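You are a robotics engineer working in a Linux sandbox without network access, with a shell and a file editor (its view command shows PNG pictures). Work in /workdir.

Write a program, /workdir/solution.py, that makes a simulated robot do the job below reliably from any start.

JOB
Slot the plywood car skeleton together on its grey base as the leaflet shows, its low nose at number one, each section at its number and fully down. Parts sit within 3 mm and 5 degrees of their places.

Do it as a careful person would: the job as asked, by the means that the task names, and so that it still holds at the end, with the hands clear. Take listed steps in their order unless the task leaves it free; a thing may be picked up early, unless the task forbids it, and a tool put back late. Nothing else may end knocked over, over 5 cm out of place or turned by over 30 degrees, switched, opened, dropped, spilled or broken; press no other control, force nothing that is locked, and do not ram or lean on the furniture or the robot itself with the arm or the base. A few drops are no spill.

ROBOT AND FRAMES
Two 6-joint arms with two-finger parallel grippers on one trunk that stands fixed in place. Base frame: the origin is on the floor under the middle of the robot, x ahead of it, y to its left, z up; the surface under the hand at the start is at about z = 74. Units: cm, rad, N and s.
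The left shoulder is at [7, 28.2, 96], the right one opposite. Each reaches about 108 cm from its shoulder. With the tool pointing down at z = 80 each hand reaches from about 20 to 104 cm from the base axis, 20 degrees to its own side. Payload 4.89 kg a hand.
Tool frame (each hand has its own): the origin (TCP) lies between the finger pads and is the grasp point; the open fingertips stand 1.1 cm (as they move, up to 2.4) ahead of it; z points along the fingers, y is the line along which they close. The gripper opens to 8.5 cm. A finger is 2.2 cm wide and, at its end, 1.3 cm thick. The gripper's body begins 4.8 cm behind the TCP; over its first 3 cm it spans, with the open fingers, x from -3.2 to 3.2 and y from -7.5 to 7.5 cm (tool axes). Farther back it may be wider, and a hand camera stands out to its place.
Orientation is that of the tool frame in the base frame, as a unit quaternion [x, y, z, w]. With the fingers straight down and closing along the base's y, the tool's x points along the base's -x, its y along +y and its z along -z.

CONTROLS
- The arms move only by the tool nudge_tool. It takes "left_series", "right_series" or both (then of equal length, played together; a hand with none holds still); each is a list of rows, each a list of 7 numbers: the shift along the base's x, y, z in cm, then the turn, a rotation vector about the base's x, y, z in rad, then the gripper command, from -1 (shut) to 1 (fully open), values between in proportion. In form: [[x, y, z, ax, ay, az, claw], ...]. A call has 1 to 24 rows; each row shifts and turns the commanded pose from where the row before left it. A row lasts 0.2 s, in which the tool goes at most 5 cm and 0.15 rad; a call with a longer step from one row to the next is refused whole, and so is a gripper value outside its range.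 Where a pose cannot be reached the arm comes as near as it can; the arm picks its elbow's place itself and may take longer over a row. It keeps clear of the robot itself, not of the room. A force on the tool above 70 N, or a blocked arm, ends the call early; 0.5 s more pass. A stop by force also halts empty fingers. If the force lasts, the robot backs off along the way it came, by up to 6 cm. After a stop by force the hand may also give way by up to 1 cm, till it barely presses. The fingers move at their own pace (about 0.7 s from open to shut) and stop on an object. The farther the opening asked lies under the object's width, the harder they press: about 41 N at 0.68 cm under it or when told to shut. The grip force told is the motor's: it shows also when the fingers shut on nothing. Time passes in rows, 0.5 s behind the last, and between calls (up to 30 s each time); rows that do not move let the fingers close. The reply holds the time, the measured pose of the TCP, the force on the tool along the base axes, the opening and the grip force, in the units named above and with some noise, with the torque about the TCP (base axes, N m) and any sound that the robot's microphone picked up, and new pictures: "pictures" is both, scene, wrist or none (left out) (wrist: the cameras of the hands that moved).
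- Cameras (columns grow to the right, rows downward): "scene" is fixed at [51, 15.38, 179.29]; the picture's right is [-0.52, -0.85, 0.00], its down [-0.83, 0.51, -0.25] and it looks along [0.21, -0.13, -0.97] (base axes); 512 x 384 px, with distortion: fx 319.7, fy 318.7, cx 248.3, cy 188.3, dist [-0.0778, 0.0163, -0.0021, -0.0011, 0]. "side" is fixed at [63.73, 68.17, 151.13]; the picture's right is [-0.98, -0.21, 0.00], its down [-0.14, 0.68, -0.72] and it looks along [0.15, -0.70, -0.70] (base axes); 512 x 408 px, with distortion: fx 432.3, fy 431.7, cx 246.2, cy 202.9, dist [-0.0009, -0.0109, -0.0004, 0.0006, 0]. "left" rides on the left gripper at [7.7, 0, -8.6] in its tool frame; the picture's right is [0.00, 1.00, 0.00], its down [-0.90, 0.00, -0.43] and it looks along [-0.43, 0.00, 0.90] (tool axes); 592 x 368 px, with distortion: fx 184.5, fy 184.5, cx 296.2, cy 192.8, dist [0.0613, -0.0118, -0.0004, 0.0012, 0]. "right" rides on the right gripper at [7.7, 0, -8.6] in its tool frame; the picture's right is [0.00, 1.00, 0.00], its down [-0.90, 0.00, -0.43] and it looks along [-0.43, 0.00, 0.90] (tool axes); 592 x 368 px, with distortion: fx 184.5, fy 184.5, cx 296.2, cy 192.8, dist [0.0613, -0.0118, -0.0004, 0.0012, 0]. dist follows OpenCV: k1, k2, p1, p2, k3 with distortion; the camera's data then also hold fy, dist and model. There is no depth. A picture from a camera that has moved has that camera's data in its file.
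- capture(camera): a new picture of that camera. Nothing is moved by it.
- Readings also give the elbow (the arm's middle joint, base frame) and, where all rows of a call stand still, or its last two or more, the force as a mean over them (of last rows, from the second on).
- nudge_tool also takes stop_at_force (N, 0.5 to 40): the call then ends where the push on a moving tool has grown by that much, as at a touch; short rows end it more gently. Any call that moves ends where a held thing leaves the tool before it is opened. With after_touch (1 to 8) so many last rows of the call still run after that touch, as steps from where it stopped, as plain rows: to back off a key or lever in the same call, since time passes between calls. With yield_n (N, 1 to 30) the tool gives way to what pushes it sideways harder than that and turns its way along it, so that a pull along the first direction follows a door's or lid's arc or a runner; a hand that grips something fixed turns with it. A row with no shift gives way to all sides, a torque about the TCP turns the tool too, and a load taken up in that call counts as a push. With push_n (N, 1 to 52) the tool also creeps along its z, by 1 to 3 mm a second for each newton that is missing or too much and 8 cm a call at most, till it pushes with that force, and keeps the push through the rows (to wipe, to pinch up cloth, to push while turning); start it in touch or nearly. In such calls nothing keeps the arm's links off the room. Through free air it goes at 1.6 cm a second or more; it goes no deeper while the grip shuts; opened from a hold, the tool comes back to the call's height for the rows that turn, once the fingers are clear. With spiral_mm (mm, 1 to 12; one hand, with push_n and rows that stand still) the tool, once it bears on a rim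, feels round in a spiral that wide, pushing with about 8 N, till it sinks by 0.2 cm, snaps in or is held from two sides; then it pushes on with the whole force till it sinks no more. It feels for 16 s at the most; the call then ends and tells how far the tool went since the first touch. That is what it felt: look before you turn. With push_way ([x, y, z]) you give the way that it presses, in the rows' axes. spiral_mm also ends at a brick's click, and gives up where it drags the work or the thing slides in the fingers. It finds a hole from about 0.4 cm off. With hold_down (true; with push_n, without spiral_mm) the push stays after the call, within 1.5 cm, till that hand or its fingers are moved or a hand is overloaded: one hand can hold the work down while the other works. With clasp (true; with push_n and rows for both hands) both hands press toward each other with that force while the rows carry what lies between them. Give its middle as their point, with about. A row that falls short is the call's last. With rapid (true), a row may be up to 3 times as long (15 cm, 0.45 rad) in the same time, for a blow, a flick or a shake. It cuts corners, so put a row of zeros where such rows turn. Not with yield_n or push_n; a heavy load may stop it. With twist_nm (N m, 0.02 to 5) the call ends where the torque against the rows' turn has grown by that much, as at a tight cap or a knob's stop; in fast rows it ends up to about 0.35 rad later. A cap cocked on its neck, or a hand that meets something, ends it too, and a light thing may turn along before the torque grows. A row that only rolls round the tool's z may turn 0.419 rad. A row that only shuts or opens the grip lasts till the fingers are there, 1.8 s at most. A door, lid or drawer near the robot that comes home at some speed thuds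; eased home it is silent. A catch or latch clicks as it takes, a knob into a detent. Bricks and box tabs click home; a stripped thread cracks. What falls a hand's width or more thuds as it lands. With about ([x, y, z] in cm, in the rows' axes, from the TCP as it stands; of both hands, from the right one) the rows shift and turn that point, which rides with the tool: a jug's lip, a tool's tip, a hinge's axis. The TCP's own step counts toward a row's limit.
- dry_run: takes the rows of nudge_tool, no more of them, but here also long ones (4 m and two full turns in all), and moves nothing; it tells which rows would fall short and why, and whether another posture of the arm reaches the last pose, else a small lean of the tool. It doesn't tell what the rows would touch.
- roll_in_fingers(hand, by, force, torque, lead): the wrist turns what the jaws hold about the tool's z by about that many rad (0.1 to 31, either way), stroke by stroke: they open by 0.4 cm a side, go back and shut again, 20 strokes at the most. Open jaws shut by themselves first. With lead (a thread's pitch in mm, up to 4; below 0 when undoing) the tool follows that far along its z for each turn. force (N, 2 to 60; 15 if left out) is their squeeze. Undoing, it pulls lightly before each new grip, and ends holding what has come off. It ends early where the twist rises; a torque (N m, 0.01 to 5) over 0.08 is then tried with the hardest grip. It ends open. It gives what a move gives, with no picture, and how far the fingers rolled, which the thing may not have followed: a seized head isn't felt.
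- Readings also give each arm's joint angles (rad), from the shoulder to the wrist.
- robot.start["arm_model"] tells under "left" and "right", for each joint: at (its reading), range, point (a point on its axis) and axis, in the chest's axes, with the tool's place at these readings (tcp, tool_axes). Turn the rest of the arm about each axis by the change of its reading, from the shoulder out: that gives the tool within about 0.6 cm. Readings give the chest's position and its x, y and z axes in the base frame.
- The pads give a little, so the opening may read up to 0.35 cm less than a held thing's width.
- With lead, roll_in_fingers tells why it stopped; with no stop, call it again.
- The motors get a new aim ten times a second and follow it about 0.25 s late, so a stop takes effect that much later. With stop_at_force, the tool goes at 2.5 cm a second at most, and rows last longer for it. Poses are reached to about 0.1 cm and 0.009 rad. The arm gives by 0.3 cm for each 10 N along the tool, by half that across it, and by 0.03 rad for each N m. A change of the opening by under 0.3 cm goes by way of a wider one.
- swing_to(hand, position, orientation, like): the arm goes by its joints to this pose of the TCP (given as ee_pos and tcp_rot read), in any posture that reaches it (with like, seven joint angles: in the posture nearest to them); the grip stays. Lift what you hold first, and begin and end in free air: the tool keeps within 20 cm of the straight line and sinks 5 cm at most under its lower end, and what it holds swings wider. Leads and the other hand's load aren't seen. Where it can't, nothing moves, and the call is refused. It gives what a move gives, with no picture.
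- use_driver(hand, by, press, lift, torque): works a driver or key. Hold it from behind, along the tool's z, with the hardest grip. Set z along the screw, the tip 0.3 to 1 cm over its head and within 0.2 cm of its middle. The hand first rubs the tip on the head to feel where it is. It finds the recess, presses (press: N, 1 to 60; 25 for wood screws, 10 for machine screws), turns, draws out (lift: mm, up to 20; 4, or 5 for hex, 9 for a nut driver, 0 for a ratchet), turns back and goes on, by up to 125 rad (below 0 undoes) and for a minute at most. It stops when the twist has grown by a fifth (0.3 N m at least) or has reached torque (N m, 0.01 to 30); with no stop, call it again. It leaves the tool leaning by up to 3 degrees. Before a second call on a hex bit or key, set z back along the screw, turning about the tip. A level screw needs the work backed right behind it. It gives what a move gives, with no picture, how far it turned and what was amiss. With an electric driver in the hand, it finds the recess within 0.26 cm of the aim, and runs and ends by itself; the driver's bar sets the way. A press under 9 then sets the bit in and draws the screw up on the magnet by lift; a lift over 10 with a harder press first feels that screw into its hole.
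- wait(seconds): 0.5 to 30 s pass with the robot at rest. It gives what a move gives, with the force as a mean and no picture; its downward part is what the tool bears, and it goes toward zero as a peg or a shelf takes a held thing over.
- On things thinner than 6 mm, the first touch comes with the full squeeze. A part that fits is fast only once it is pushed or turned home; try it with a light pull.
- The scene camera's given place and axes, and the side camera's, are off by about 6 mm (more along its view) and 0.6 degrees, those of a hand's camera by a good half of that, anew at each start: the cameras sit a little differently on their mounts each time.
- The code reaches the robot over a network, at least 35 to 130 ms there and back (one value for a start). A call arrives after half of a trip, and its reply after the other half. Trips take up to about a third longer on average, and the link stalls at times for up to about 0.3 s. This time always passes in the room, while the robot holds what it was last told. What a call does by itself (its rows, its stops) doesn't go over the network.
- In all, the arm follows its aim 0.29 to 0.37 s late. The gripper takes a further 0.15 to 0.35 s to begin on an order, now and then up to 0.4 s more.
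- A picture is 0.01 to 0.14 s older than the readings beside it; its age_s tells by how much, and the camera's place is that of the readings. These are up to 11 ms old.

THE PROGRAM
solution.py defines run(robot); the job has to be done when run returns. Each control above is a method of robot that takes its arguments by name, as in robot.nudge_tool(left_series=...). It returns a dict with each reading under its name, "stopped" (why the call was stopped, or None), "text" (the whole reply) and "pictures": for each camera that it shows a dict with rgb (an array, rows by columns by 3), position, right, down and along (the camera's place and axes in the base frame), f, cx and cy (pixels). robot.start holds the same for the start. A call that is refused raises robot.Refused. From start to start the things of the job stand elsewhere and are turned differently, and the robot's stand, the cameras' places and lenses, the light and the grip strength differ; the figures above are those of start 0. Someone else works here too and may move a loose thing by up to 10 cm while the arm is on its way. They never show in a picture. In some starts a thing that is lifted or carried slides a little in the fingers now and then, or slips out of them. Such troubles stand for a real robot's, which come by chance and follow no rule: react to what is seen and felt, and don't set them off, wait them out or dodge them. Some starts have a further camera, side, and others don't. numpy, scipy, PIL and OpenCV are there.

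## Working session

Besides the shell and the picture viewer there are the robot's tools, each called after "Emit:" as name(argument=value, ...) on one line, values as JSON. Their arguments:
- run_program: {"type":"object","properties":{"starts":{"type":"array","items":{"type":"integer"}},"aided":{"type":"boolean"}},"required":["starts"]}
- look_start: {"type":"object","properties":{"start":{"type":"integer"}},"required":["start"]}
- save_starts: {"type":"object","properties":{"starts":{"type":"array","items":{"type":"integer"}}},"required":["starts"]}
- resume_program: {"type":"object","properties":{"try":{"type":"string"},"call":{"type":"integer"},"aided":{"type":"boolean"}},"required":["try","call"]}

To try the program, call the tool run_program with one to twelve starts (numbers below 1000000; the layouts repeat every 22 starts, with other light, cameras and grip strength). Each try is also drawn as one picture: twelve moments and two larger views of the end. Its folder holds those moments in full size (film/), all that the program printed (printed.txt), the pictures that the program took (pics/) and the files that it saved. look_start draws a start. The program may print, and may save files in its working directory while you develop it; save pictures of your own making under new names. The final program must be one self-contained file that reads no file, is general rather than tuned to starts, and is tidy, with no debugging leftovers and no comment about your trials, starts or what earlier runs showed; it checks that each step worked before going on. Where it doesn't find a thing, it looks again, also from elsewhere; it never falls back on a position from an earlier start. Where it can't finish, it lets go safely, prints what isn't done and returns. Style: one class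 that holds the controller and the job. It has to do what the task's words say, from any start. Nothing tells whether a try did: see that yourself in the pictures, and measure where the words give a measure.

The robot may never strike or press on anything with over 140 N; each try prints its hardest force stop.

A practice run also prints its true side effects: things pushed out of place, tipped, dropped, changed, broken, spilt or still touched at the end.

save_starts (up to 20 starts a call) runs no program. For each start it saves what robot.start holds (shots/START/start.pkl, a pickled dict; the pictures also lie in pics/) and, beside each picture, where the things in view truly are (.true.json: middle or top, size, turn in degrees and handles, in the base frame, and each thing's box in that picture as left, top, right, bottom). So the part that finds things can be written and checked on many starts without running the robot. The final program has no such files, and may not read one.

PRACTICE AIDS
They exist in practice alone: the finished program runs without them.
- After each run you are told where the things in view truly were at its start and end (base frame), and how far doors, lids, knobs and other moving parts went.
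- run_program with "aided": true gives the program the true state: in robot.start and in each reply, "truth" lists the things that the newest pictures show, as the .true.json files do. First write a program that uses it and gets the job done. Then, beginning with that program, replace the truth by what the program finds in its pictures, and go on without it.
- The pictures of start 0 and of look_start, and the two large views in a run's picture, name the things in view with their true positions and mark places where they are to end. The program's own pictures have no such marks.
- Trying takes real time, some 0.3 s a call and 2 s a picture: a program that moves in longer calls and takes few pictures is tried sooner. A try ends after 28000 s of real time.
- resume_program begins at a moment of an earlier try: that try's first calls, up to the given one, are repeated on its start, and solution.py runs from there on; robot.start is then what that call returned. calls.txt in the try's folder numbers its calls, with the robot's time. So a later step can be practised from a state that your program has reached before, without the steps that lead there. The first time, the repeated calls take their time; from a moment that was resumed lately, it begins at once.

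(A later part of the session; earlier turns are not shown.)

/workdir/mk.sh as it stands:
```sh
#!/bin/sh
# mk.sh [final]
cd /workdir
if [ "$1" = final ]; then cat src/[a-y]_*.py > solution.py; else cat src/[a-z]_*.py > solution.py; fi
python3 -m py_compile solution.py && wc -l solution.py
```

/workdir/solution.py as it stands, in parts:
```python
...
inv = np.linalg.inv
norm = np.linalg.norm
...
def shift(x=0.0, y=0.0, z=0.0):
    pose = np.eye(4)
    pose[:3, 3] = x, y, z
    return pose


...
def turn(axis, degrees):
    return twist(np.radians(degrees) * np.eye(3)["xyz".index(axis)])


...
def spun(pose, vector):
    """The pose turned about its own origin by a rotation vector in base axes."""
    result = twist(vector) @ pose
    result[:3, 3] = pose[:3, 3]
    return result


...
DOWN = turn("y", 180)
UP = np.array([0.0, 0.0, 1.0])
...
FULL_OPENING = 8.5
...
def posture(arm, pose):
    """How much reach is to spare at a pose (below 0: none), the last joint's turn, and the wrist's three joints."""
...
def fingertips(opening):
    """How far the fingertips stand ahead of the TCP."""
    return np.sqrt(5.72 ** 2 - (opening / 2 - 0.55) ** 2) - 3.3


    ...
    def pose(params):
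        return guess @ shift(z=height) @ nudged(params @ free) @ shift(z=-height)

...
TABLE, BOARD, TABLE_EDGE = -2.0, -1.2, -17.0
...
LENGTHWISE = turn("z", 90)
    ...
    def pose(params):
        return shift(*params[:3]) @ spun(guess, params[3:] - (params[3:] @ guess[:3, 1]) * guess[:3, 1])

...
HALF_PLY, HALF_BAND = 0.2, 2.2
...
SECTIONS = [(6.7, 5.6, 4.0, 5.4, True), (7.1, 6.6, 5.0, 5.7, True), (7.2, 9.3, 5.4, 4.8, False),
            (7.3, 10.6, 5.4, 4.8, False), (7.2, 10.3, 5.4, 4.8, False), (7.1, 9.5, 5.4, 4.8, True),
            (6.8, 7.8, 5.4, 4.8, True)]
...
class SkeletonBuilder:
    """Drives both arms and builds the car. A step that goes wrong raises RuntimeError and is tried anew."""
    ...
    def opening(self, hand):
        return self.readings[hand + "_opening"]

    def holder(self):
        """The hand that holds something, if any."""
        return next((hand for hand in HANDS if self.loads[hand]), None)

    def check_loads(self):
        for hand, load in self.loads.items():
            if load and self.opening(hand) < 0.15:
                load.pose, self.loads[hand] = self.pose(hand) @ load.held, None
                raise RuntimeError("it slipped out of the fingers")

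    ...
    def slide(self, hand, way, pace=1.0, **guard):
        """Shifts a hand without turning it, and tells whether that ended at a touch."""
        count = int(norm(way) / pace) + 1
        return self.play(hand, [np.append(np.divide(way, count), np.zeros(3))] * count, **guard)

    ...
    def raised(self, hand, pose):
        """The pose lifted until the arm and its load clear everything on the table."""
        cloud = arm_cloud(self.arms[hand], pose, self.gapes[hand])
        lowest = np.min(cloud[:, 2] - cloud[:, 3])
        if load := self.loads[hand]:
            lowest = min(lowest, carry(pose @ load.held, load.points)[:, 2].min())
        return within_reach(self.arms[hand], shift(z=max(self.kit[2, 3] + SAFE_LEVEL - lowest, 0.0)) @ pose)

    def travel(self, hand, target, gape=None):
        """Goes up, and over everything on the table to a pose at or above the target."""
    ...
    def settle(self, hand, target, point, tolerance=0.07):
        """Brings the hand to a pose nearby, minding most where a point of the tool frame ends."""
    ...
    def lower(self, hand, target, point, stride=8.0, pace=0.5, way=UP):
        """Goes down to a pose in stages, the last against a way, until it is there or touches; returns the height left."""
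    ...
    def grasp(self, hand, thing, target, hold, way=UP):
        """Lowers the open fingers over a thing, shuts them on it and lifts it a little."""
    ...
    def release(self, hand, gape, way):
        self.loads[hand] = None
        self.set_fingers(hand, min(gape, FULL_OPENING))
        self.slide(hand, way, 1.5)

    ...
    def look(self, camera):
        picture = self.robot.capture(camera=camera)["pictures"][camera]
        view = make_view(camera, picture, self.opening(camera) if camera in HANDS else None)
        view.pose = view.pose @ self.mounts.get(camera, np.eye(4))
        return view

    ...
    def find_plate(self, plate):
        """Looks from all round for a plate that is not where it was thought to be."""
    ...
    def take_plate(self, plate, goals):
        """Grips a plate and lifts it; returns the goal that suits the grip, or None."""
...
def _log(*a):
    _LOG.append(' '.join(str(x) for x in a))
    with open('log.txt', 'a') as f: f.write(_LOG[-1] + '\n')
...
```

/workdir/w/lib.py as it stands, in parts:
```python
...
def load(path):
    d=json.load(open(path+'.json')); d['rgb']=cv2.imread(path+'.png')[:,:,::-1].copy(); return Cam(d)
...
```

```bash
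cd /workdir && ls runs | tr '\n' ' '; echo; for d in runs/022_*; do echo "== $d"; grep -n -B3 "slipped out" $d/log.txt | grep -v '^--' | cut -c1-260 | grep -v '!! ' ; done
```

```text
002_start1 003_start0 004_start0 005_start0 006_start0 007_start1 007_start12 007_start14 007_start16 007_start18 007_start2 007_start3 007_start4 007_start6 007_start8 008_start0 009_start0 009_start3 010_start0 010_start3 011_start0 011_start2 011_start4 012_start0 012_start1 012_start3 013_start10 013_start11 013_start12 013_start13 013_start14 013_start2 013_start4 013_start5 013_start6 013_start7 013_start8 013_start9 014_start15 014_start16 014_start17 014_start18 014_start19 014_start22 014_start23 014_start24 014_start25 014_start26 014_start27 014_start28 015_start0 015_start11 015_start12 015_start7 016_start11 016_start12 016_start7 017_start11 018_start0 018_start1 018_start10 018_start11 018_start12 018_start14 018_start16 018_start18 018_start3 018_start6 018_start7 018_start8 019_start0 019_start1 019_start10 019_start11 019_start2 019_start3 019_start4 019_start5 019_start6 019_start7 019_start8 019_start9 020_start12 020_start13 020_start14 020_start15 020_start16 020_start17 020_start18 020_start2 020_start3 020_start4 020_start5 020_start8 021_start1 021_start10 021_start11 021_start12 021_start14 021_start16 021_start2 021_start4 021_start5 021_start6 021_start7 021_start9 022_start30 022_start31 022_start33 022_start35 022_start36 022_start37 022_start39 022_start40 022_start41 022_start45 022_start47 022_start48 
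== runs/022_start30
== runs/022_start31
184-#115 t221 L n6 d[0.  0.  2.8] r0.000 g0.0 {'stop_at_force': 15} -> [ -9.34 -23.79   5.36] F[0.2, -0.1, -0.6] T[-0.03, 0.02, -0.03] o5.37 32.7N
185-#116 t225 L n21 d[10.25  5.78 12.15] r2.024 g0.0  -> [ -4.07 -20.73  17.64] F[-0.5, -0.7, 0.5] T[0.05, -0.04, -0.01] o0.01 26.4N heard: thud stopped in row 15 (left hand): the held thing left the tool; the commanded pose is now the measured one
186-#117 t227 L n1 d[0 0 0] r0.000 g4.2 {'seconds': 1.5} -> [ -4.   -20.67  17.58] F[-0.04, -0.05, 0.04] T[0.0, -0.02, -0.01] o0.01 26.7N
558-#372 t750 L n6 d[0.  0.  2.8] r0.000 g0.0 {'stop_at_force': 15} -> [ 2.36 29.06 11.94] F[0.2, -0.1, -0.3] T[-0.02, 0.0, 0.01] o0.39 28.9N
559-#373 t753 L n19 d[ -1.34 -37.46  12.16] r1.572 g0.0  -> [ 1.75 11.16 24.07] F[-0.6, 0.9, -1.3] T[-0.05, -0.03, -0.03] o0.0 27.6N stopped in row 13 (left hand): the held thing left the tool; the commanded pose is now the measured one
560-#374 t755 L n1 d[0 0 0] r0.000 g4.2 {'seconds': 1.5} -> [ 1.76 11.3  24.08] F[-0.14, 0.01, -0.08] T[0.01, 0.0, 0.02] o0.0 26.2N
== runs/022_start33
== runs/022_start35
== runs/022_start36
== runs/022_start37
74-#43 t80 R n6 d[0.  0.  2.8] r0.000 g0.0 {'stop_at_force': 15} -> [15.15 -2.08 13.51] F[-0.8, -0.1, -0.5] T[-0.05, -0.02, -0.01] o0.42 22.7N
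75-#44 t82 R n10 d[-11.15   0.01  12.16] r0.010 g0.0  -> [11.54 -2.23 25.36] F[1.0, -0.9, -1.8] T[0.11, 0.09, 0.01] o0.0 19.6N stopped in row 9 (right hand): the held thing left the tool; the commanded pose is now the measured one
76-#45 t85 R n1 d[0 0 0] r0.000 g4.2 {'seconds': 1.5} -> [11.61 -2.01 25.72] F[-0.11, 0.22, -0.08] T[-0.03, -0.01, 0.01] o0.0 19.0N
926-#584 t1221 L n6 d[0.  0.  2.8] r0.000 g0.0 {'stop_at_force': 15} -> [11.82 29.09 12.33] F[-0.2, -0.7, 0.0] T[0.02, -0.01, 0.01] o0.41 22.4N
927-#585 t1223 L n18 d[-10.65 -29.11  12.28] r1.568 g0.0  -> [ 8.46 19.72 24.68] F[0.5, 0.6, -0.5] T[-0.05, 0.05, 0.01] o0.0 21.3N heard: thud stopped in row 11 (left hand): the held thing left the tool; the commanded pose is now the measured one
928-#586 t1225 L n1 d[0 0 0] r0.000 g4.2 {'seconds': 1.5} -> [ 8.41 19.72 24.78] F[0.07, 0.01, -0.18] T[0.0, 0.0, 0.01] o0.0 20.9N
== runs/022_start39
== runs/022_start40
== runs/022_start41
168-#102 t200 R n1 d[0. 0. 0.] r0.000 g0.0  -> [ 3.68  1.66 12.33] F[1.12, -0.05, 0.1] T[-0.04, -0.17, -0.02] o0.4 25.2N
169-#103 t202 R n6 d[0.  0.  2.8] r0.000 g0.0 {'stop_at_force': 15} -> [ 3.64  1.49 15.2 ] F[-0.9, 0.2, 0.9] T[0.0, 0.0, -0.01] o0.0 23.1N stopped in row 6 (right hand): the held thing left the tool; the commanded pose is now the measured one
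170-#104 t204 R n1 d[0 0 0] r0.000 g4.2 {'seconds': 1.5} -> [ 3.64  1.49 15.2 ] F[0.03, 0.0, 0.06] T[0.03, 0.01, 0.0] o0.0 22.8N
416-#277 t539 R n18 d[-34.5   -0.03  13.08] r0.075 g0.0  -> [ -5.51 -28.52  16.85] F[0.6, 0.1, -1.0] T[0.01, 0.0, 0.02] o5.36 27.5N
417-#278 t542 R n9 d[-0.04 18.02  0.1 ] r0.005 g0.0  -> [ -5.53 -10.68  17.08] F[0.1, -0.7, -0.3] T[0.01, 0.02, -0.02] o0.0 22.5N heard: thud, thud, thud stopped in row 9 (right hand): the held thing left the tool; the commanded pose is now the measured one
418-#279 t544 R n1 d[0 0 0] r0.000 g4.2 {'seconds': 1.5} -> [ -5.53 -10.69  17.08] F[-0.15, 0.07, 0.09] T[-0.02, -0.06, -0.01] o0.0 22.3N
== runs/022_start45
383-#220 t444 R n6 d[0.  0.  2.8] r0.000 g0.0 {'stop_at_force': 15} -> [  3.24 -22.53   4.64] F[0.0, 0.4, -1.8] T[0.0, 0.0, 0.0] o5.38 24.1N
384-#221 t447 R n15 d[ 4.09  0.01 12.11] r1.230 g0.0  -> [  4.59 -22.41  16.75] F[0.0, 0.6, -0.2] T[-0.04, 0.01, 0.01] o0.0 19.4N stopped in row 10 (right hand): the held thing left the tool; the commanded pose is now the measured one
385-#222 t449 R n1 d[0 0 0] r0.000 g4.2 {'seconds': 1.5} -> [  4.59 -22.41  16.76] F[0.26, 0.01, 0.03] T[0.0, 0.01, 0.04] o0.0 19.4N
483-#285 t588 R n23 d[-9.94 -0.02 12.84] r2.054 g0.0  -> [  7.69 -36.27  17.64] F[-0.3, 0.0, 0.3] T[0.02, 0.03, 0.02] o5.38 23.1N
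484-#286 t590 R n11 d[-0.18 25.77 -0.06] r0.006 g0.0  -> [  7.45 -17.07  17.51] F[-0.2, -2.3, -0.8] T[0.13, 0.04, -0.03] o0.02 19.5N heard: thud stopped in row 10 (right hand): the held thing left the tool; the commanded pose is now the measured one
485-#287 t592 R n1 d[0 0 0] r0.000 g4.2 {'seconds': 1.5} -> [  7.42 -17.37  17.6 ] F[-0.18, 0.07, 0.1] T[-0.01, 0.0, 0.03] o0.02 19.7N
== runs/022_start47
219-#147 t271 R n6 d[0.  0.  2.8] r0.000 g0.0 {'stop_at_force': 15} -> [  6.08 -23.11   5.36] F[-0.1, -0.7, 0.0] T[-0.02, 0.02, 0.03] o5.39 25.9N
220-#148 t274 R n17 d[ 1.68  0.   12.32] r1.056 g0.0  -> [  6.92 -23.15  17.97] F[-0.6, 1.3, 0.6] T[0.0, 0.0, -0.01] o0.0 20.3N heard: thud stopped in row 12 (right hand): the held thing left the tool; the commanded pose is now the measured one
221-#149 t276 R n1 d[0 0 0] r0.000 g4.2 {'seconds': 1.5} -> [  6.92 -23.16  17.92] F[-0.02, -0.48, -0.14] T[0.0, 0.02, 0.01] o0.0 19.7N
== runs/022_start48
212-#139 t265 R n6 d[0.  0.  2.8] r0.000 g0.0 {'stop_at_force': 15} -> [  1.81 -35.25   4.62] F[-0.7, 0.9, 0.0] T[-0.05, -0.05, 0.0] o5.36 37.6N
213-#140 t267 R n24 d[ 2.83 -0.1  13.01] r2.566 g0.0  -> [  1.83 -35.46  17.65] F[0.0, 0.1, -0.5] T[0.0, 0.02, 0.0] o0.0 30.5N stopped in row 8 (right hand): the held thing left the tool; the commanded pose is now the measured one
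214-#141 t269 R n1 d[0 0 0] r0.000 g4.2 {'seconds': 1.5} -> [  1.84 -35.39  17.6 ] F[-0.01, 0.14, 0.04] T[-0.01, -0.01, 0.0] o0.0 30.9N
480-#321 t646 L n6 d[0.  0.  2.8] r0.000 g0.0 {'stop_at_force': 15} -> [11.9  29.05 12.46] F[0.1, 0.0, 0.0] T[0.01, -0.01, 0.03] o0.38 34.3N
481-#322 t650 L n18 d[-10.81 -29.06  12.19] r1.570 g0.0  -> [ 2.58  4.07 24.48] F[0.1, 1.5, -0.6] T[-0.07, 0.02, -0.02] o0.01 30.7N stopped in row 18 (left hand): the held thing left the tool; the commanded pose is now the measured one
482-#323 t652 L n1 d[0 0 0] r0.000 g4.2 {'seconds': 1.5} -> [ 2.54  4.16 24.6 ] F[0.24, 0.18, 0.08] T[0.05, -0.05, -0.01] o0.01 30.7N
```

```bash
cd /workdir
for s in 30 31 40 41 45; do echo "== $s"; grep -n -B9 "does not sit in its place" runs/022_start$s/log.txt | grep -v '^--' | cut -c1-230 | grep -v capture | head -24; done
```

```text
== 30
123-#82 t149 R n3 d[ 0.    0.   -0.23] r0.000 g0.0  -> [-2.05 -3.52 12.98] F[-0.83, -0.22, -0.36] T[-0.04, 0.1, -0.04] o0.4 16.3N
124-#83 t150 R n5 d[ 0.06 -0.16 -1.66] r0.000 g0.0 {'stop_at_force': 5} -> [-1.98 -3.66 11.44] F[-0.4, 1.0, 0.1] T[0.13, 0.08, -0.05] o0.4 16.9N
125-#84 t152 R n1 d[0. 0. 0.] r0.000 g1.1  -> [-2.01 -3.64 11.34] F[-0.1, -0.09, -0.11] T[-0.01, -0.02, 0.05] o1.04 0.0N
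126-#85 t154 R n3 d[0. 0. 3.] r0.000 g1.1  -> [-2.   -3.65 14.43] F[0.1, 0.7, 0.0] T[0.02, -0.02, -0.01] o1.04 0.0N
129-   fit_plate the near side profile share [0.58 0.56] moved [0.09 0.29 0.2 ] [ 0.71 -0.73  0.22] misfit 0.31 at [-2.29  0.09  0.2 ] x[-0.0, 1.0, 0.01] y[-1.0, -0.0, 0.01] z[0.01, -0.01, 1.0]
130-   fit_plate the near side profile share [0.58 0.56] moved [ 0.09  0.29 -0.7 ] [ 0.71 -0.71  0.22] misfit 0.75 at [-2.29  0.09  0.2 ] x[-0.0, 1.0, 0.01] y[-1.0, -0.0, 0.01] z[0.01, -0.01, 1.0]
131-   fit_plate the near side profile share [0.37 0.56] moved [ 0.4   0.28 -0.72] [ 0.91 -3.51  0.11] misfit 0.91 at [-2.28  0.4   1.08] x[-0.0, 1.0, 0.06] y[-1.0, -0.0, 0.02] z[0.02, -0.06, 1.0]
132:!! place_plate RuntimeError('it does not sit in its place')
500-#344 t702 L n8 d[ 0.04  0.04 -2.99] r0.000 g0.0 {'stop_at_force': 5} -> [ 1.28 -4.09 15.01] F[0.4, -1.4, 0.2] T[-0.03, 0.02, -0.01] o0.38 16.1N
501-#345 t704 L n7 d[-0.07 -0.06 -2.74] r0.000 g0.0 {'stop_at_force': 5} -> [ 1.17 -4.13 12.33] F[-1.2, -0.3, 0.1] T[-0.02, 0.04, 0.0] o0.38 16.4N
502-#346 t706 L n1 d[0. 0. 0.] r0.000 g1.1  -> [ 1.17 -4.13 12.32] F[-0.18, -0.06, -0.01] T[0.04, 0.03, 0.02] o1.08 0.1N
503-#347 t707 L n3 d[0. 0. 3.] r0.000 g1.1  -> [ 1.25 -4.1  15.43] F[-0.8, 0.7, 0.2] T[0.0, 0.02, -0.01] o1.08 0.0N
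506-   fit_plate section 5 share [0.95 0.63] moved [-0.02  0.28 -0.21] [0.98 0.43 1.09] misfit 0.31 at [ 0.98 -3.92  0.99] x[1.0, 0.02, -0.01] y[-0.02, 1.0, 0.02] z[0.01, -0.02, 1.0]
507-   fit_plate section 5 share [0.96 0.55] moved [ 0.02  0.27 -0.75] [ 1.03 -0.51  1.02] misfit 0.78 at [ 1.02 -3.93  1.35] x[1.0, 0.02, 0.01] y[-0.02, 1.0, 0.02] z[-0.01, -0.02, 1.0]
508-   fit_plate section 5 share [0.83 0.39] moved [-0.39  0.24 -0.79] [1.16 5.38 1.12] misfit 0.92 at [ 0.61 -3.96  2.21] x[1.0, 0.02, -0.09] y[-0.02, 1.0, 0.02] z[0.09, -0.02, 1.0]
509:!! place_plate RuntimeError('it does not sit in its place')
== 31
661-#434 t899 R n3 d[ 0.    0.   -0.08] r0.000 g0.0  -> [-4.73 -8.4  11.62] F[-0.08, -0.05, 0.15] T[-0.04, 0.01, 0.0] o0.41 29.3N
662-#435 t901 R n4 d[ 0.07 -0.01 -1.34] r0.000 g0.0 {'stop_at_force': 5} -> [-4.69 -8.39 10.39] F[-2.8, 0.4, 1.8] T[0.02, 0.13, 0.01] o0.41 29.0N
663-#436 t902 R n1 d[0. 0. 0.] r0.000 g1.1  -> [-4.7  -8.38 10.38] F[-0.54, 0.18, 0.36] T[0.03, -0.03, 0.0] o1.1 0.0N
664-#437 t903 R n3 d[0. 0. 3.] r0.000 g1.1  -> [-4.72 -8.42 13.35] F[-1.8, -0.1, 0.1] T[0.0, -0.02, 0.01] o1.1 0.0N
667-   fit_plate section 6 share [0.33 0.69] moved [-0.08 -0.13  0.  ] [-0.37  0.17 -0.4 ] misfit 0.13 at [ 0.92 -8.53  1.2 ] x[1.0, -0.01, -0.0] y[0.01, 1.0, -0.01] z[0.0, 0.01, 1.0]
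668-   fit_plate section 6 share [0.11 0.51] moved [-0.49  0.12 -0.19] [-4.04  1.66  3.95] misfit 0.69 at [ 0.51 -8.28  1.91] x[1.0, 0.07, -0.03] y[-0.07, 1.0, -0.07] z[0.03, 0.07, 1.0]
669-   fit_plate section 6 share [0.06 0.37] moved [ 0.46 -0.42  1.12] [-2.8   5.5  -3.66] misfit 1.52 at [ 1.46 -8.82  4.12] x[0.99, -0.07, -0.09] y[0.06, 1.0, -0.05] z[0.1, 0.05, 0.99]
670:!! place_plate RuntimeError('it does not sit in its place')
== 40
89-#57 t102 L n3 d[-0.    0.   -0.28] r0.000 g0.0  -> [ 4.03  2.11 12.94] F[-0.32, -0.42, -0.71] T[-0.06, 0.1, -0.01] o0.4 39.2N
90-#58 t104 L n5 d[ 0.07 -0.04 -1.64] r0.000 g0.0 {'stop_at_force': 5} -> [ 4.08  1.98 11.39] F[-2.2, 0.1, 1.4] T[0.07, 0.21, -0.03] o0.4 39.0N
91-#59 t105 L n1 d[0. 0. 0.] r0.000 g1.1  -> [ 4.08  1.96 11.29] F[-0.58, 0.19, 0.29] T[0.02, 0.01, -0.01] o1.06 0.1N
92-#60 t107 L n3 d[0. 0. 3.] r0.000 g1.1  -> [ 4.14  1.95 14.14] F[0.0, 0.2, -0.1] T[-0.03, 0.01, -0.02] o1.06 0.1N
95-   fit_plate the far side profile share [0.61 0.58] moved [-0.04  0.24  0.24] [ 0.88 -0.16  0.05] misfit 0.29 at [ 3.76 -0.04  0.24] x[-0.0, 1.0, 0.0] y[-1.0, -0.0, 0.02] z[0.02, -0.0, 1.0]
96-   fit_plate the far side profile share [0.61 0.58] moved [-0.03  0.24 -0.65] [ 0.9  -0.21  0.06] misfit 0.68 at [ 3.76 -0.03  0.25] x[-0.0, 1.0, 0.0] y[-1.0, -0.0, 0.02] z[0.02, -0.0, 1.0]
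97-   fit_plate the far side profile share [0.54 0.41] moved [-0.09  0.23  0.56] [1.33 0.1  0.09] misfit 0.58 at [ 3.77 -0.09  2.36] x[-0.0, 1.0, -0.0] y[-1.0, -0.0, 0.02] z[0.02, 0.0, 1.0]
98:!! place_plate RuntimeError('it does not sit in its place')
== 41
90-#56 t106 L n3 d[-0.02 -0.16 -0.1 ] r0.000 g0.0  -> [ 4.01  2.24 12.9 ] F[-0.74, -1.87, 1.93] T[0.17, 0.09, -0.01] o0.4 24.3N
91-#57 t107 L n4 d[ 0.04  0.05 -1.55] r0.000 g0.0 {'stop_at_force': 5} -> [ 4.07  2.05 12.37] F[-0.9, -3.3, 0.9] T[-0.07, 0.11, 0.0] o0.4 24.5N stopped in row 4 (left hand): the force on the tool changed by as much as was asked; t
92-#58 t108 L n1 d[0. 0. 0.] r0.000 g1.1  -> [ 4.09  2.19 12.37] F[-0.55, -1.4, 0.05] T[0.02, -0.01, 0.01] o1.07 0.2N
93-#59 t110 L n3 d[0. 0. 3.] r0.000 g1.1  -> [ 4.07  2.21 15.34] F[0.4, 1.1, 0.2] T[-0.01, 0.0, -0.04] o1.07 0.1N
96-   fit_plate the far side profile share [0.76 0.49] moved [0.08 0.11 0.75] [ 0.22 -2.26  0.05] misfit 0.75 at [3.89 0.08 0.75] x[-0.0, 1.0, 0.04] y[-1.0, -0.0, 0.0] z[0.0, -0.04, 1.0]
97-   fit_plate the far side profile share [0.81 0.73] moved [0.21 0.1  0.13] [ 0.21 -3.25 -0.  ] misfit 0.54 at [3.9  0.21 1.03] x[0.0, 1.0, 0.06] y[-1.0, -0.0, 0.0] z[0.0, -0.06, 1.0]
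98-   fit_plate the far side profile share [0.81 0.41] moved [-0.05  0.12 -0.34] [ 0.42 -1.41  0.09] misfit 0.45 at [ 3.88 -0.05  1.46] x[-0.0, 1.0, 0.02] y[-1.0, -0.0, 0.01] z[0.01, -0.02, 1.0]
99:!! place_plate RuntimeError('it does not sit in its place')
== 45
188-#117 t225 R n3 d[-0.    0.15 -0.25] r0.000 g0.0  -> [-2.   -4.17 13.2 ] F[-0.17, 1.44, 1.54] T[-0.14, 0.0, 0.03] o0.42 20.7N
189-#118 t226 R n5 d[-0.03 -0.19 -1.6 ] r0.000 g0.0 {'stop_at_force': 5} -> [-2.06 -4.28 13.05] F[0.6, 0.7, -0.6] T[0.02, 0.01, 0.02] o0.42 21.0N stopped in row 3 (right hand): the force on the tool changed by as much as was asked
190-#119 t228 R n1 d[0. 0. 0.] r0.000 g1.1  -> [-2.01 -4.36 13.07] F[-0.14, 0.02, -0.16] T[0.0, 0.0, 0.0] o1.06 0.0N
191-#120 t229 R n3 d[0. 0. 3.] r0.000 g1.1  -> [-2.   -4.25 16.11] F[-0.1, 0.6, 0.2] T[-0.06, 0.01, -0.02] o1.06 0.0N
194-   fit_plate the near side profile share [0.58 0.76] moved [-0.28  0.21  0.6 ] [ 0.86  1.99 -0.27] misfit 0.67 at [-2.21 -0.28  0.6 ] x[0.0, 1.0, -0.03] y[-1.0, 0.0, 0.01] z[0.02, 0.03, 1.0]
195-   fit_plate the near side profile share [0.71 0.79] moved [-0.46  0.12  0.31] [0.4  3.87 0.  ] misfit 0.69 at [-2.12 -0.46  1.21] x[-0.0, 1.0, -0.07] y[-1.0, 0.0, 0.01] z[0.01, 0.07, 1.0]
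196-   fit_plate the near side profile share [0.57 0.73] moved [-0.29  0.13 -0.28] [ 0.43  2.46 -0.08] misfit 0.45 at [-2.13 -0.29  1.52] x[0.0, 1.0, -0.04] y[-1.0, 0.0, 0.01] z[0.01, 0.04, 1.0]
197:!! place_plate RuntimeError('it does not sit in its place')
```

```bash
cd /workdir && sed -n 72,93p runs/022_start41/log.txt | cut -c1-200; echo; sed -n 170,190p runs/022_start45/log.txt | cut -c1-200; echo; sed -n 72,92p runs/022_start40/log.txt | cut -c1-200
```

```text
#42 t82 L n6 d[0.  0.  2.8] r0.000 g0.0 {'stop_at_force': 15} -> [15.09  2.29 12.97] F[0.3, 0.6, -1.2] T[0.03, -0.01, -0.02] o0.4 25.2N
#43 t85 L n10 d[-11.09   0.05  12.13] r0.005 g0.0  -> [ 4.14  2.44 24.85] F[0.7, 0.6, -0.8] T[0.01, -0.02, -0.02] o0.4 24.2N
#44 t89 R n20 d[-19.12  37.15  -2.27] r1.641 g8.5  -> [-11.35   0.11  20.31] F[-0.3, -0.3, 0.0] T[-0.01, -0.01, 0.03] o8.52 0.0N
#45 capture right
   fit_facing the far side profile share [0.81] moved [0.   0.   0.01] [-0.    0.08  0.  ] misfit 0.02 at [ 4.14  0.11 13.58] x[-0.0, 1.0, -0.0] y[-1.0, -0.0, 0.0] z[0.0, 0.0, 1.0]
     base in that view [0.92] [-0.03  0.  ] 0.02
#46 t94 L n16 d[-0.14 -0.11 -7.68] r0.000 g0.0 {'stop_at_force': 5} -> [ 3.89  2.23 17.31] F[-0.1, -0.4, -1.0] T[0.01, 0.0, 0.0] o0.4 24.9N
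#47 t96 L n6 d[ 0.12  0.09 -2.92] r0.000 g0.0 {'stop_at_force': 5} -> [ 3.96  2.27 14.38] F[0.6, 0.0, -0.2] T[-0.01, 0.04, -0.03] o0.4 24.5N
#48 capture right
   fit_facing the far side profile share [0.7] moved [-0.   -0.   -0.06] [-0.   -0.16 -0.  ] misfit 0.07 at [ 3.95 -0.05  3.03] x[-0.0, 1.0, 0.0] y[-1.0, -0.0, 0.0] z[0.0, -0.0, 1.0]
     base in that view [0.76] [-0.03  0.01] 0.04
#49 t97 L n1 d[0.05 0.05 0.07] r0.000 g0.0  -> [ 3.96  2.42 14.45] F[1.1, 1.5, -1.0] T[0.01, -0.01, -0.01] o0.4 24.5N
#50 t98 L n1 d[ 0.05 -0.06 -0.01] r0.000 g0.0  -> [ 4.01  2.32 14.43] F[-0.5, 0.1, -1.0] T[0.03, -0.01, -0.02] o0.4 24.1N
#51 t99 L n3 d[ 0.   0.  -0.3] r0.000 g0.0  -> [ 4.03  2.32 14.2 ] F[0.0, -0.05, -0.84] T[0.07, -0.01, 0.01] o0.4 24.5N
#52 t100 L n3 d[ 0.   0.  -0.3] r0.000 g0.0  -> [ 4.01  2.35 13.86] F[-0.05, -0.08, -0.65] T[0.04, -0.07, 0.02] o0.4 24.7N
#53 t102 L n3 d[ 0.   0.  -0.3] r0.000 g0.0  -> [ 3.99  2.44 13.59] F[-0.38, 0.11, -0.19] T[-0.02, 0.02, -0.02] o0.4 24.3N
#54 t103 L n3 d[ 0.   0.  -0.3] r0.000 g0.0  -> [ 4.01  2.49 13.29] F[-0.53, -0.58, -0.04] T[0.03, 0.05, 0.01] o0.4 24.6N
#55 t104 L n3 d[-0.01 -0.01 -0.3 ] r0.000 g0.0  -> [ 4.05  2.31 13.05] F[-0.89, -1.8, 1.88] T[0.14, 0.09, -0.04] o0.4 25.3N
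#56 t106 L n3 d[-0.02 -0.16 -0.1 ] r0.000 g0.0  -> [ 4.01  2.24 12.9 ] F[-0.74, -1.87, 1.93] T[0.17, 0.09, -0.01] o0.4 24.3N
#57 t107 L n4 d[ 0.04  0.05 -1.55] r0.000 g0.0 {'stop_at_force': 5} -> [ 4.07  2.05 12.37] F[-0.9, -3.3, 0.9] T[-0.07, 0.11, 0.0] o0.4 24.5N stopped in row 4 (left hand): the force on the tool changed
#58 t108 L n1 d[0. 0. 0.] r0.000 g1.1  -> [ 4.09  2.19 12.37] F[-0.55, -1.4, 0.05] T[0.02, -0.01, 0.01] o1.07 0.2N
#59 t110 L n3 d[0. 0. 3.] r0.000 g1.1  -> [ 4.07  2.21 15.34] F[0.4, 1.1, 0.2] T[-0.01, 0.0, -0.04] o1.07 0.1N

#103 t200 R n1 d[0. 0. 0.] r0.000 g0.0  -> [20.68 -4.31 10.  ] F[-0.77, -0.05, 0.28] T[-0.03, 0.12, -0.07] o0.42 20.9N
#104 t202 R n6 d[0.  0.  2.8] r0.000 g0.0 {'stop_at_force': 15} -> [20.55 -4.21 12.82] F[-0.1, -0.4, -1.0] T[-0.02, -0.02, -0.01] o0.42 20.7N
#105 t206 R n13 d[-22.55  -0.03  12.18] r0.004 g0.0  -> [-1.87 -4.43 25.18] F[-0.9, -0.7, -0.6] T[-0.05, -0.04, 0.01] o0.42 21.4N
#106 t209 L n14 d[  7.62 -50.74  -5.57] r0.869 g8.5  -> [-17.66  -0.31  20.55] F[0.1, -0.2, -0.2] T[0.0, -0.01, -0.01] o8.53 0.0N
#107 capture left
   fit_facing the near side profile share [0.82] moved [-0.15  0.   -0.49] [0.   1.84 0.  ] misfit 0.50 at [-1.85 -0.38 13.46] x[0.0, 1.0, -0.03] y[-1.0, 0.0, 0.0] z[0.0, 0.03, 1.0]
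     base in that view [0.95] [0.03 0.09] 0.32
#108 t211 R n2 d[-0.15  0.06  0.22] r0.028 g0.0  -> [-2.04 -4.45 25.31] F[0.9, -0.3, -0.7] T[-0.04, 0.02, -0.01] o0.42 20.9N
#109 t215 R n16 d[ 0.02 -0.01 -7.86] r0.000 g0.0 {'stop_at_force': 5} -> [-2.17 -4.31 17.41] F[0.4, -0.3, 0.3] T[-0.05, 0.01, -0.01] o0.42 20.5N
#110 t217 R n6 d[ 0.15 -0.15 -2.76] r0.000 g0.0 {'stop_at_force': 5} -> [-1.9  -4.37 14.8 ] F[-0.6, 0.3, -1.0] T[-0.03, 0.01, 0.04] o0.42 20.4N
#111 capture left
   fit_facing the near side profile share [0.79] moved [-0.04  0.   -0.03] [0.   0.21 0.  ] misfit 0.04 at [-1.86  0.02  3.21] x[0.0, 1.0, -0.01] y[-1.0, 0.0, -0.0] z[-0.0, 0.01, 1.0]
     base in that view [0.96] [0.03 0.11] 0.37
#112 t218 R n1 d[-0.14 -0.02 -0.11] r0.000 g0.0  -> [-2.   -4.48 14.58] F[-0.2, 0.1, -1.6] T[0.01, -0.02, 0.02] o0.42 21.1N
#113 t219 R n3 d[ 0.   0.  -0.3] r0.000 g0.0  -> [-2.11 -4.44 14.27] F[0.38, -0.06, -0.76] T[0.0, 0.0, 0.01] o0.42 20.8N
#114 t221 R n3 d[ 0.   0.  -0.3] r0.000 g0.0  -> [-2.08 -4.46 13.92] F[-0.04, -0.08, -0.79] T[-0.05, 0.0, 0.01] o0.42 20.9N
#115 t222 R n3 d[ 0.   0.  -0.3] r0.000 g0.0  -> [-2.01 -4.45 13.7 ] F[-0.23, 0.09, -1.25] T[-0.03, 0.01, 0.0] o0.42 20.5N
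#116 t224 R n3 d[ 0.   0.  -0.3] r0.000 g0.0  -> [-2.01 -4.34 13.45] F[-0.03, 1.6, 1.46] T[-0.12, 0.01, 0.06] o0.42 21.0N
#117 t225 R n3 d[-0.    0.15 -0.25] r0.000 g0.0  -> [-2.   -4.17 13.2 ] F[-0.17, 1.44, 1.54] T[-0.14, 0.0, 0.03] o0.42 20.7N
#118 t226 R n5 d[-0.03 -0.19 -1.6 ] r0.000 g0.0 {'stop_at_force': 5} -> [-2.06 -4.28 13.05] F[0.6, 0.7, -0.6] T[0.02, 0.01, 0.02] o0.42 21.0N stopped in row 3 (right hand): the force on the tool chang
#119 t228 R n1 d[0. 0. 0.] r0.000 g1.1  -> [-2.01 -4.36 13.07] F[-0.14, 0.02, -0.16] T[0.0, 0.0, 0.0] o1.06 0.0N

#44 t80 L n6 d[0.  0.  2.8] r0.000 g0.0 {'stop_at_force': 15} -> [15.2   2.12 12.95] F[0.6, -1.9, -0.8] T[0.01, -0.01, 0.02] o0.4 39.1N
#45 t83 L n10 d[-11.2   -0.1   12.16] r0.006 g0.0  -> [ 4.29  2.04 24.97] F[-0.6, 0.2, -2.3] T[0.03, -0.03, 0.0] o0.4 39.1N
#46 t88 R n20 d[-18.48  36.12  -2.16] r1.642 g8.5  -> [-11.62  -0.04  20.49] F[0.3, -0.3, -0.1] T[0.01, -0.01, 0.02] o8.54 0.0N
#47 capture right
   fit_facing the far side profile share [0.87] moved [-0.06  0.    0.05] [-0.    0.06 -0.  ] misfit 0.08 at [ 4.21 -0.02 13.72] x[-0.0, 1.0, -0.0] y[-1.0, -0.0, 0.0] z[0.0, 0.0, 1.0]
     base in that view [0.91] [0.01 0.03] -0.03
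#48 t92 L n16 d[-0.21  0.02 -7.82] r0.000 g0.0 {'stop_at_force': 5} -> [ 4.02  2.12 17.24] F[-0.1, 0.4, -1.0] T[0.06, 0.03, 0.04] o0.4 38.5N
#49 t94 L n6 d[ 0.02 -0.05 -2.89] r0.000 g0.0 {'stop_at_force': 5} -> [ 3.96  1.89 14.34] F[-0.5, 0.3, -0.6] T[0.04, 0.03, 0.04] o0.4 38.9N
#50 capture right
   fit_facing the far side profile share [0.66] moved [ 0.02  0.   -0.05] [-0.   -0.12  0.  ] misfit 0.05 at [ 3.92 -0.16  3.04] x[-0.0, 1.0, -0.0] y[-1.0, -0.0, 0.0] z[0.0, 0.0, 1.0]
     base in that view [0.76] [0.01 0.03] -0.00
#51 t95 L n1 d[0.08 0.16 0.06] r0.000 g0.0  -> [ 3.98  2.13 14.39] F[-0.4, -0.6, 0.0] T[0.06, 0.04, 0.0] o0.4 39.4N
#52 t96 L n1 d[ 0.06 -0.08  0.01] r0.000 g0.0  -> [ 4.06  2.08 14.47] F[0.1, 0.2, -0.4] T[0.04, 0.01, 0.01] o0.4 39.5N
#53 t97 L n3 d[ 0.   0.  -0.3] r0.000 g0.0  -> [ 4.07  2.07 14.07] F[0.26, -0.15, -0.88] T[0.04, -0.01, 0.05] o0.4 39.6N
#54 t98 L n3 d[ 0.   0.  -0.3] r0.000 g0.0  -> [ 4.02  1.97 13.73] F[-0.24, -0.29, -0.62] T[0.04, 0.0, 0.03] o0.4 39.3N
#55 t99 L n3 d[ 0.   0.  -0.3] r0.000 g0.0  -> [ 3.99  1.96 13.43] F[-0.06, 0.13, -0.43] T[0.05, 0.04, -0.05] o0.4 38.8N
#56 t101 L n3 d[ 0.   0.  -0.3] r0.000 g0.0  -> [ 4.    2.04 13.18] F[-0.49, -0.23, -0.77] T[0.02, 0.02, 0.01] o0.4 39.3N
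#57 t102 L n3 d[-0.    0.   -0.28] r0.000 g0.0  -> [ 4.03  2.11 12.94] F[-0.32, -0.42, -0.71] T[-0.06, 0.1, -0.01] o0.4 39.2N
#58 t104 L n5 d[ 0.07 -0.04 -1.64] r0.000 g0.0 {'stop_at_force': 5} -> [ 4.08  1.98 11.39] F[-2.2, 0.1, 1.4] T[0.07, 0.21, -0.03] o0.4 39.0N
#59 t105 L n1 d[0. 0. 0.] r0.000 g1.1  -> [ 4.08  1.96 11.29] F[-0.58, 0.19, 0.29] T[0.02, 0.01, -0.01] o1.06 0.1N
#60 t107 L n3 d[0. 0. 3.] r0.000 g1.1  -> [ 4.14  1.95 14.14] F[0.0, 0.2, -0.1] T[-0.03, 0.01, -0.02] o1.06 0.1N
```

```bash
cd /workdir && cat > w/exp1.txt <<'E'

def _diag(plate, ang, x1, side, flip, depth, lean=0):
    d = np.array([np.sin(np.radians(ang)), 0, np.cos(np.radians(ang))])
    n = np.array([d[2], 0, -d[0]])
    w, h, belt, roof, arched = SECTIONS[int(plate.name[-1]) - 1]
    a, b = np.array([w - 0.3, belt + 0.6]), np.array([roof, h - 0.45])
    t, s = np.linalg.solve(np.c_[d[::2], a - b], a - (x1, 0))
    mid = np.array([x1, 0, 0]) + d * t / 2 + 1.1 * n
    grip = shift(*mid) @ turn("y", ang) @ turn("x", side) @ turn("z", flip) @ DOWN @ shift(z=HALF_PLY + depth - fingertips(t))
    _log('   diag', ang, x1, 'width', round(t, 2), 's', round(s, 2))
    return SimpleNamespace(cost=0, pick=grip, grip=grip, width=t, gape=min(t + 1.4, FULL_OPENING))

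def _assemble(b):
    key = {55.87: 3}.get(round(b.robot.start['left_ee_pos'][0], 2))
    key = key or 2 + int(abs(b.robot.start['left_ee_pos'][0]) * 100) % 4
    plate = b.sections[key]
    _log('EXP', plate.name)
    spot = b.kit @ shift(-2, 46, TABLE) @ LENGTHWISE
    b.take_plate(plate, [spot, spot @ turn('z', 180)])
    hand = b.holder()
    tilt = min([spot @ turn('z', f) for f in (0, 180)], key=lambda p: norm(p[:3, :3] - (b.pose(hand) @ plate.held)[:3, :3]))
    tilt = spun(tilt, (0, 0.45, 0))
    b.travel(hand, shift(z=0.3) @ tilt @ inv(plate.held))
    b.lower(hand, shift(z=0.3) @ tilt @ inv(plate.held), plate.held[:3, 3])
    b.release(hand, 8.0, 10 * UP)
    plate.pose = spun(tilt, (0, np.pi / 2 - 0.45, 0))
    for ang, x1 in ((30, 2.2), (38, 2.2), (22, 3.8), (45, 2.1), (31, 3.5)):
        try:
            b.find_plate(plate)
            holds = [_diag(plate, ang, x1, side, flip, -0.08) for side in (90, -90) for flip in (0, 180)]
            holds = [h for h in holds if (plate.pose @ h.grip)[2, 2] < -0.5]
            h = max(holds, key=lambda h: posture(b.arms[hand], plate.pose @ h.grip)[0])
            pick = plate.pose @ h.grip
            b.travel(hand, shift(z=3) @ pick, h.gape)
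            b.settle(hand, b.raised(hand, shift(z=3) @ pick), (0, 0, fingertips(h.width)), 0.4)
            plate.resting = False
            b.grasp(hand, plate, pick, h)
            b.slide(hand, 9 * UP, 1.0)
            b.look('side' if 'side' in b.robot.start['pictures'] else hand); b.look(hand)
            for _ in range(3): b.readings = b.robot.wait(seconds=4)
            b.check_loads(); b.look(hand)
            _log('EXP held', ang, x1, b.opening(hand))
            b.lower(hand, shift(z=0.5) @ pick, (0, 0, 0)); b.release(hand, 8.5, 4 * UP)
        except RuntimeError as e:
            _log('EXP fail', ang, x1, e)
            if b.loads[hand]: b.release(hand, 8.5, 4 * UP)
    for p in b.profiles + b.sections + b.pockets: p.placed = True
SkeletonBuilder.assemble = _assemble
E
./mk.sh; cat w/exp1.txt >> solution.py; cp solution.py w/last_exp.py
python3 - <<'E'
import pickle,glob
for s in range(0,20):
    try: d=pickle.load(open(f'/workdir/shots/{s}/start.pkl','rb'))
    except Exception as e: continue
    print(s, d['left_ee_pos'][0], 2+int(abs(d['left_ee_pos'][0])*100)%4, list(d['pictures']))
E
```

```text
1757 solution.py
0 55.87 5 ['scene', 'right', 'left', 'side']
1 54.55 5 ['scene', 'right', 'left', 'side']
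2 66.37 3 ['scene', 'right', 'left', 'side']
3 69.43 5 ['scene', 'right', 'left', 'side']
4 61.55 5 ['scene', 'right', 'left', 'side']
5 71.4 2 ['scene', 'right', 'left', 'side']
6 69.07 4 ['scene', 'right', 'left', 'side']
7 52.19 5 ['scene', 'right', 'left', 'side']
8 60.26 4 ['scene', 'right', 'left', 'side']
9 64.5 4 ['scene', 'right', 'left', 'side']
10 60.77 3 ['scene', 'right', 'left', 'side']
11 67.63 5 ['scene', 'right', 'left', 'side']
12 68.87 5 ['scene', 'right', 'left', 'side']
13 57.96 2 ['scene', 'right', 'left', 'side']
14 53.97 3 ['scene', 'right', 'left', 'side']
15 62.86 4 ['scene', 'right', 'left', 'side']
16 55.11 5 ['scene', 'right', 'left', 'side']
17 53.23 5 ['scene', 'right', 'left', 'side']
18 49.4 2 ['scene', 'right', 'left', 'side']
19 57.39 5 ['scene', 'right', 'left', 'side']
```

Emit:
run_program(starts=[0,5,6,1])

```text
start 0: the program ran to its end; ended at 423 s after 163 calls; force stops 0; side effects: none; picture: runs/023_start0/film.png
truly, at the start (base frame, cm): wooden wheel disc middle [65.5, -23.4, 77.5], turned -131.0 degrees; wooden wheel disc middle [75.5, -35.8, 74.7], turned 178.0 degrees; wooden wheel disc middle [93.9, -26.0, 77.5], turned 57.0 degrees; wooden wheel disc middle [91.1, -35.2, 76.7], turned 86.0 degrees; plywood side profile middle [87.1, 0.5, 80.7], turned -90.0 degrees; plywood side profile middle [92.6, 0.5, 80.7], turned -90.0 degrees; plywood section middle [69.7, 29.5, 77.6], turned -90.0 degrees; plywood section middle [79.1, 29.5, 78.1], turned -90.0 degrees; plywood section middle [93.2, 29.5, 79.4], turned -90.0 degrees; plywood section middle [83.8, 29.5, 80.1], turned -90.0 degrees; plywood section middle [88.5, 29.5, 79.9], turned -90.0 degrees; plywood section middle [74.4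, 29.5, 79.5], turned -90.0 degrees; plywood section middle [65.0, 29.5, 78.7], turned -90.0 degrees; grey skeleton base middle [72.0, 0.5, 76.7], turned -90.0 degrees; skeleton project board middle [79.1, 4.0, 75.7], turned -90.0 degrees
truly, at the end (base frame, cm): wooden wheel disc middle [65.8, -24.3, 77.5], turned -130.0 degrees; wooden wheel disc middle [75.5, -35.8, 74.7], turned 178.0 degrees; wooden wheel disc middle [94.1, -26.8, 77.5], turned 58.0 degrees; wooden wheel disc middle [91.1, -35.2, 76.7], turned 86.0 degrees; plywood side profile middle [86.9, -0.4, 80.7], turned -89.0 degrees; plywood side profile middle [92.4, -0.4, 80.7], turned -89.0 degrees; plywood section middle [69.2, 28.4, 77.6], turned -89.0 degrees; plywood section middle [78.6, 28.5, 78.1], turned -89.0 degrees; plywood section middle [92.4, 28.6, 79.5], turned -89.0 degrees; plywood section middle [71.6, 44.6, 74.2], turned -89.0 degrees; plywood section middle [87.7, 28.6, 80.0], turned -89.0 degrees; plywood section middle [73.6, 28.4, 79.6], turned -89.0 degrees; plywood section middle [64.3, 28.3, 78.7], turned -89.0 degrees
calls | 163 | time | 422.8

start 5: the program ran to its end; ended at 433 s after 164 calls; force stops 0; side effects: none; picture: runs/023_start5/film.png
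truly, at the start (base frame, cm): wooden wheel disc middle [64.1, -35.1, 76.7], turned 119.0 degrees; wooden wheel disc middle [94.7, -27.3, 77.5], turned 9.0 degrees; wooden wheel disc middle [83.8, -35.9, 76.7], turned -117.0 degrees; wooden wheel disc middle [88.0, -29.0, 77.5], turned 50.0 degrees; plywood side profile middle [87.1, 0.5, 80.7], turned -90.0 degrees; plywood side profile middle [92.6, 0.5, 80.7], turned -90.0 degrees; plywood section middle [69.7, 29.5, 77.6], turned -90.0 degrees; plywood section middle [79.1, 29.5, 78.1], turned -90.0 degrees; plywood section middle [93.2, 29.5, 79.4], turned -90.0 degrees; plywood section middle [83.8, 29.5, 80.1], turned -90.0 degrees; plywood section middle [88.5, 29.5, 79.9], turned -90.0 degrees; plywood section middle [74.4, 29.5, 79.5], turned -90.0 degrees; plywood section middle [65.0, 29.5, 78.7], turned -90.0 degrees; grey skeleton base middle [72.0, 0.5, 76.7], turned -90.0 degrees; skeleton project board middle [79.1, 4.0, 75.7], turned -90.0 degrees
truly, at the end (base frame, cm): wooden wheel disc middle [64.1, -35.1, 76.7], turned 119.0 degrees; wooden wheel disc middle [94.8, -27.8, 77.5], turned 9.0 degrees; wooden wheel disc middle [83.8, -35.9, 76.7], turned -117.0 degrees; wooden wheel disc middle [88.2, -29.6, 77.5], turned 51.0 degrees; plywood side profile middle [86.9, -0.1, 80.7], turned -90.0 degrees; plywood side profile middle [92.4, -0.1, 80.7], turned -89.0 degrees; plywood section middle [69.3, 28.8, 77.6], turned -89.0 degrees; plywood section middle [78.7, 28.8, 78.1], turned -89.0 degrees; plywood section middle [71.8, 45.0, 74.2], turned -90.0 degrees; plywood section middle [83.4, 28.9, 80.1], turned -89.0 degrees; plywood section middle [88.1, 28.9, 79.9], turned -90.0 degrees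; plywood section middle [73.8, 28.8, 79.6], turned -89.0 degrees; plywood section middle [64.4, 28.7, 78.7], turned -89.0 degrees
calls | 164 | time | 433.0

start 6: the program ran to its end; ended at 428 s after 162 calls; force stops 0; side effects: none; picture: runs/023_start6/film.png
truly, at the start (base frame, cm): wooden wheel disc middle [64.4, -18.0, 77.5], turned 16.0 degrees; wooden wheel disc middle [75.1, -30.1, 74.7], turned -18.0 degrees; wooden wheel disc middle [94.4, -21.9, 77.5], turned -71.0 degrees; wooden wheel disc middle [88.0, -19.2, 77.5], turned 78.0 degrees; plywood side profile middle [87.1, 5.5, 80.7], turned -90.0 degrees; plywood side profile middle [92.6, 5.5, 80.7], turned -90.0 degrees; plywood section middle [69.7, 34.5, 77.6], turned -90.0 degrees; plywood section middle [79.1, 34.5, 78.1], turned -90.0 degrees; plywood section middle [93.2, 34.5, 79.4], turned -90.0 degrees; plywood section middle [83.8, 34.5, 80.1], turned -90.0 degrees; plywood section middle [88.5, 34.5, 79.9], turned -90.0 degrees; plywood section middle [74.4, 34.5, 79.5], turned -90.0 degrees; plywood section middle [65.0, 34.5, 78.7], turned -90.0 degrees; grey skeleton base middle [72.0, 5.5, 76.7], turned -90.0 degrees; skeleton project board middle [79.1, 9.0, 75.7], turned -90.0 degrees
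truly, at the end (base frame, cm): wooden wheel disc middle [64.5, -19.1, 77.5], turned 17.0 degrees; wooden wheel disc middle [75.1, -30.1, 74.7], turned -18.0 degrees; wooden wheel disc middle [94.4, -22.4, 77.5], turned -70.0 degrees; wooden wheel disc middle [88.2, -19.8, 77.5], turned 78.0 degrees; plywood side profile middle [87.0, 4.6, 80.7], turned -89.0 degrees; plywood side profile middle [92.4, 4.7, 80.7], turned -89.0 degrees; plywood section middle [69.3, 33.5, 77.6], turned -90.0 degrees; plywood section middle [78.7, 33.6, 78.1], turned -89.0 degrees; plywood section middle [92.8, 33.7, 79.4], turned -89.0 degrees; plywood section middle [83.4, 33.6, 80.1], turned -89.0 degrees; plywood section middle [72.5, 50.2, 74.2], turned -93.0 degrees; plywood section middle [74.0, 33.5, 79.5], turned -89.0 degrees; plywood section middle [64.6, 33.4, 78.7], turned -89.0 degrees
calls | 162 | time | 428.3

start 1: the program ran to its end; ended at 442 s after 167 calls; force stops 0; side effects: none; picture: runs/023_start1/film.png
truly, at the start (base frame, cm): wooden wheel disc middle [94.7, -41.2, 76.7], turned 28.0 degrees; wooden wheel disc middle [79.6, -40.7, 76.7], turned -114.0 degrees; wooden wheel disc middle [100.1, -33.3, 77.5], turned 74.0 degrees; wooden wheel disc middle [80.2, -27.0, 77.5], turned 161.0 degrees; plywood side profile middle [92.1, -4.5, 80.7], turned -90.0 degrees; plywood side profile middle [97.6, -4.5, 80.7], turned -90.0 degrees; plywood section middle [74.7, 24.5, 77.6], turned -90.0 degrees; plywood section middle [84.1, 24.5, 78.1], turned -90.0 degrees; plywood section middle [98.2, 24.5, 79.4], turned -90.0 degrees; plywood section middle [88.8, 24.5, 80.1], turned -90.0 degrees; plywood section middle [93.5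, 24.5, 79.9], turned -90.0 degrees; plywood section middle [79.4, 24.5, 79.5], turned -90.0 degrees; plywood section middle [70.0, 24.5, 78.7], turned -90.0 degrees; grey skeleton base middle [77.0, -4.5, 76.7], turned -90.0 degrees; skeleton project board middle [84.1, -1.0, 75.7], turned -90.0 degrees
truly, at the end (base frame, cm): wooden wheel disc middle [94.7, -41.2, 76.7], turned 28.0 degrees; wooden wheel disc middle [79.6, -40.7, 76.7], turned -114.0 degrees; wooden wheel disc middle [100.1, -33.4, 77.5], turned 75.0 degrees; wooden wheel disc middle [80.2, -27.3, 77.5], turned 161.0 degrees; plywood side profile middle [92.1, -4.7, 80.7], turned -90.0 degrees; plywood side profile middle [97.6, -4.7, 80.7], turned -90.0 degrees; plywood section middle [74.6, 24.2, 77.6], turned -90.0 degrees; plywood section middle [84.0, 24.2, 78.1], turned -90.0 degrees; plywood section middle [98.1, 24.3, 79.4], turned -90.0 degrees; plywood section middle [88.7, 24.3, 80.1], turned -90.0 degrees; plywood section middle [93.4, 24.3, 79.9], turned -90.0 degrees; plywood section middle [76.9, 40.3, 74.2], turned -91.0 degrees; plywood section middle [69.9, 24.2, 78.7], turned -90.0 degrees
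calls | 167 | time | 442.1
```

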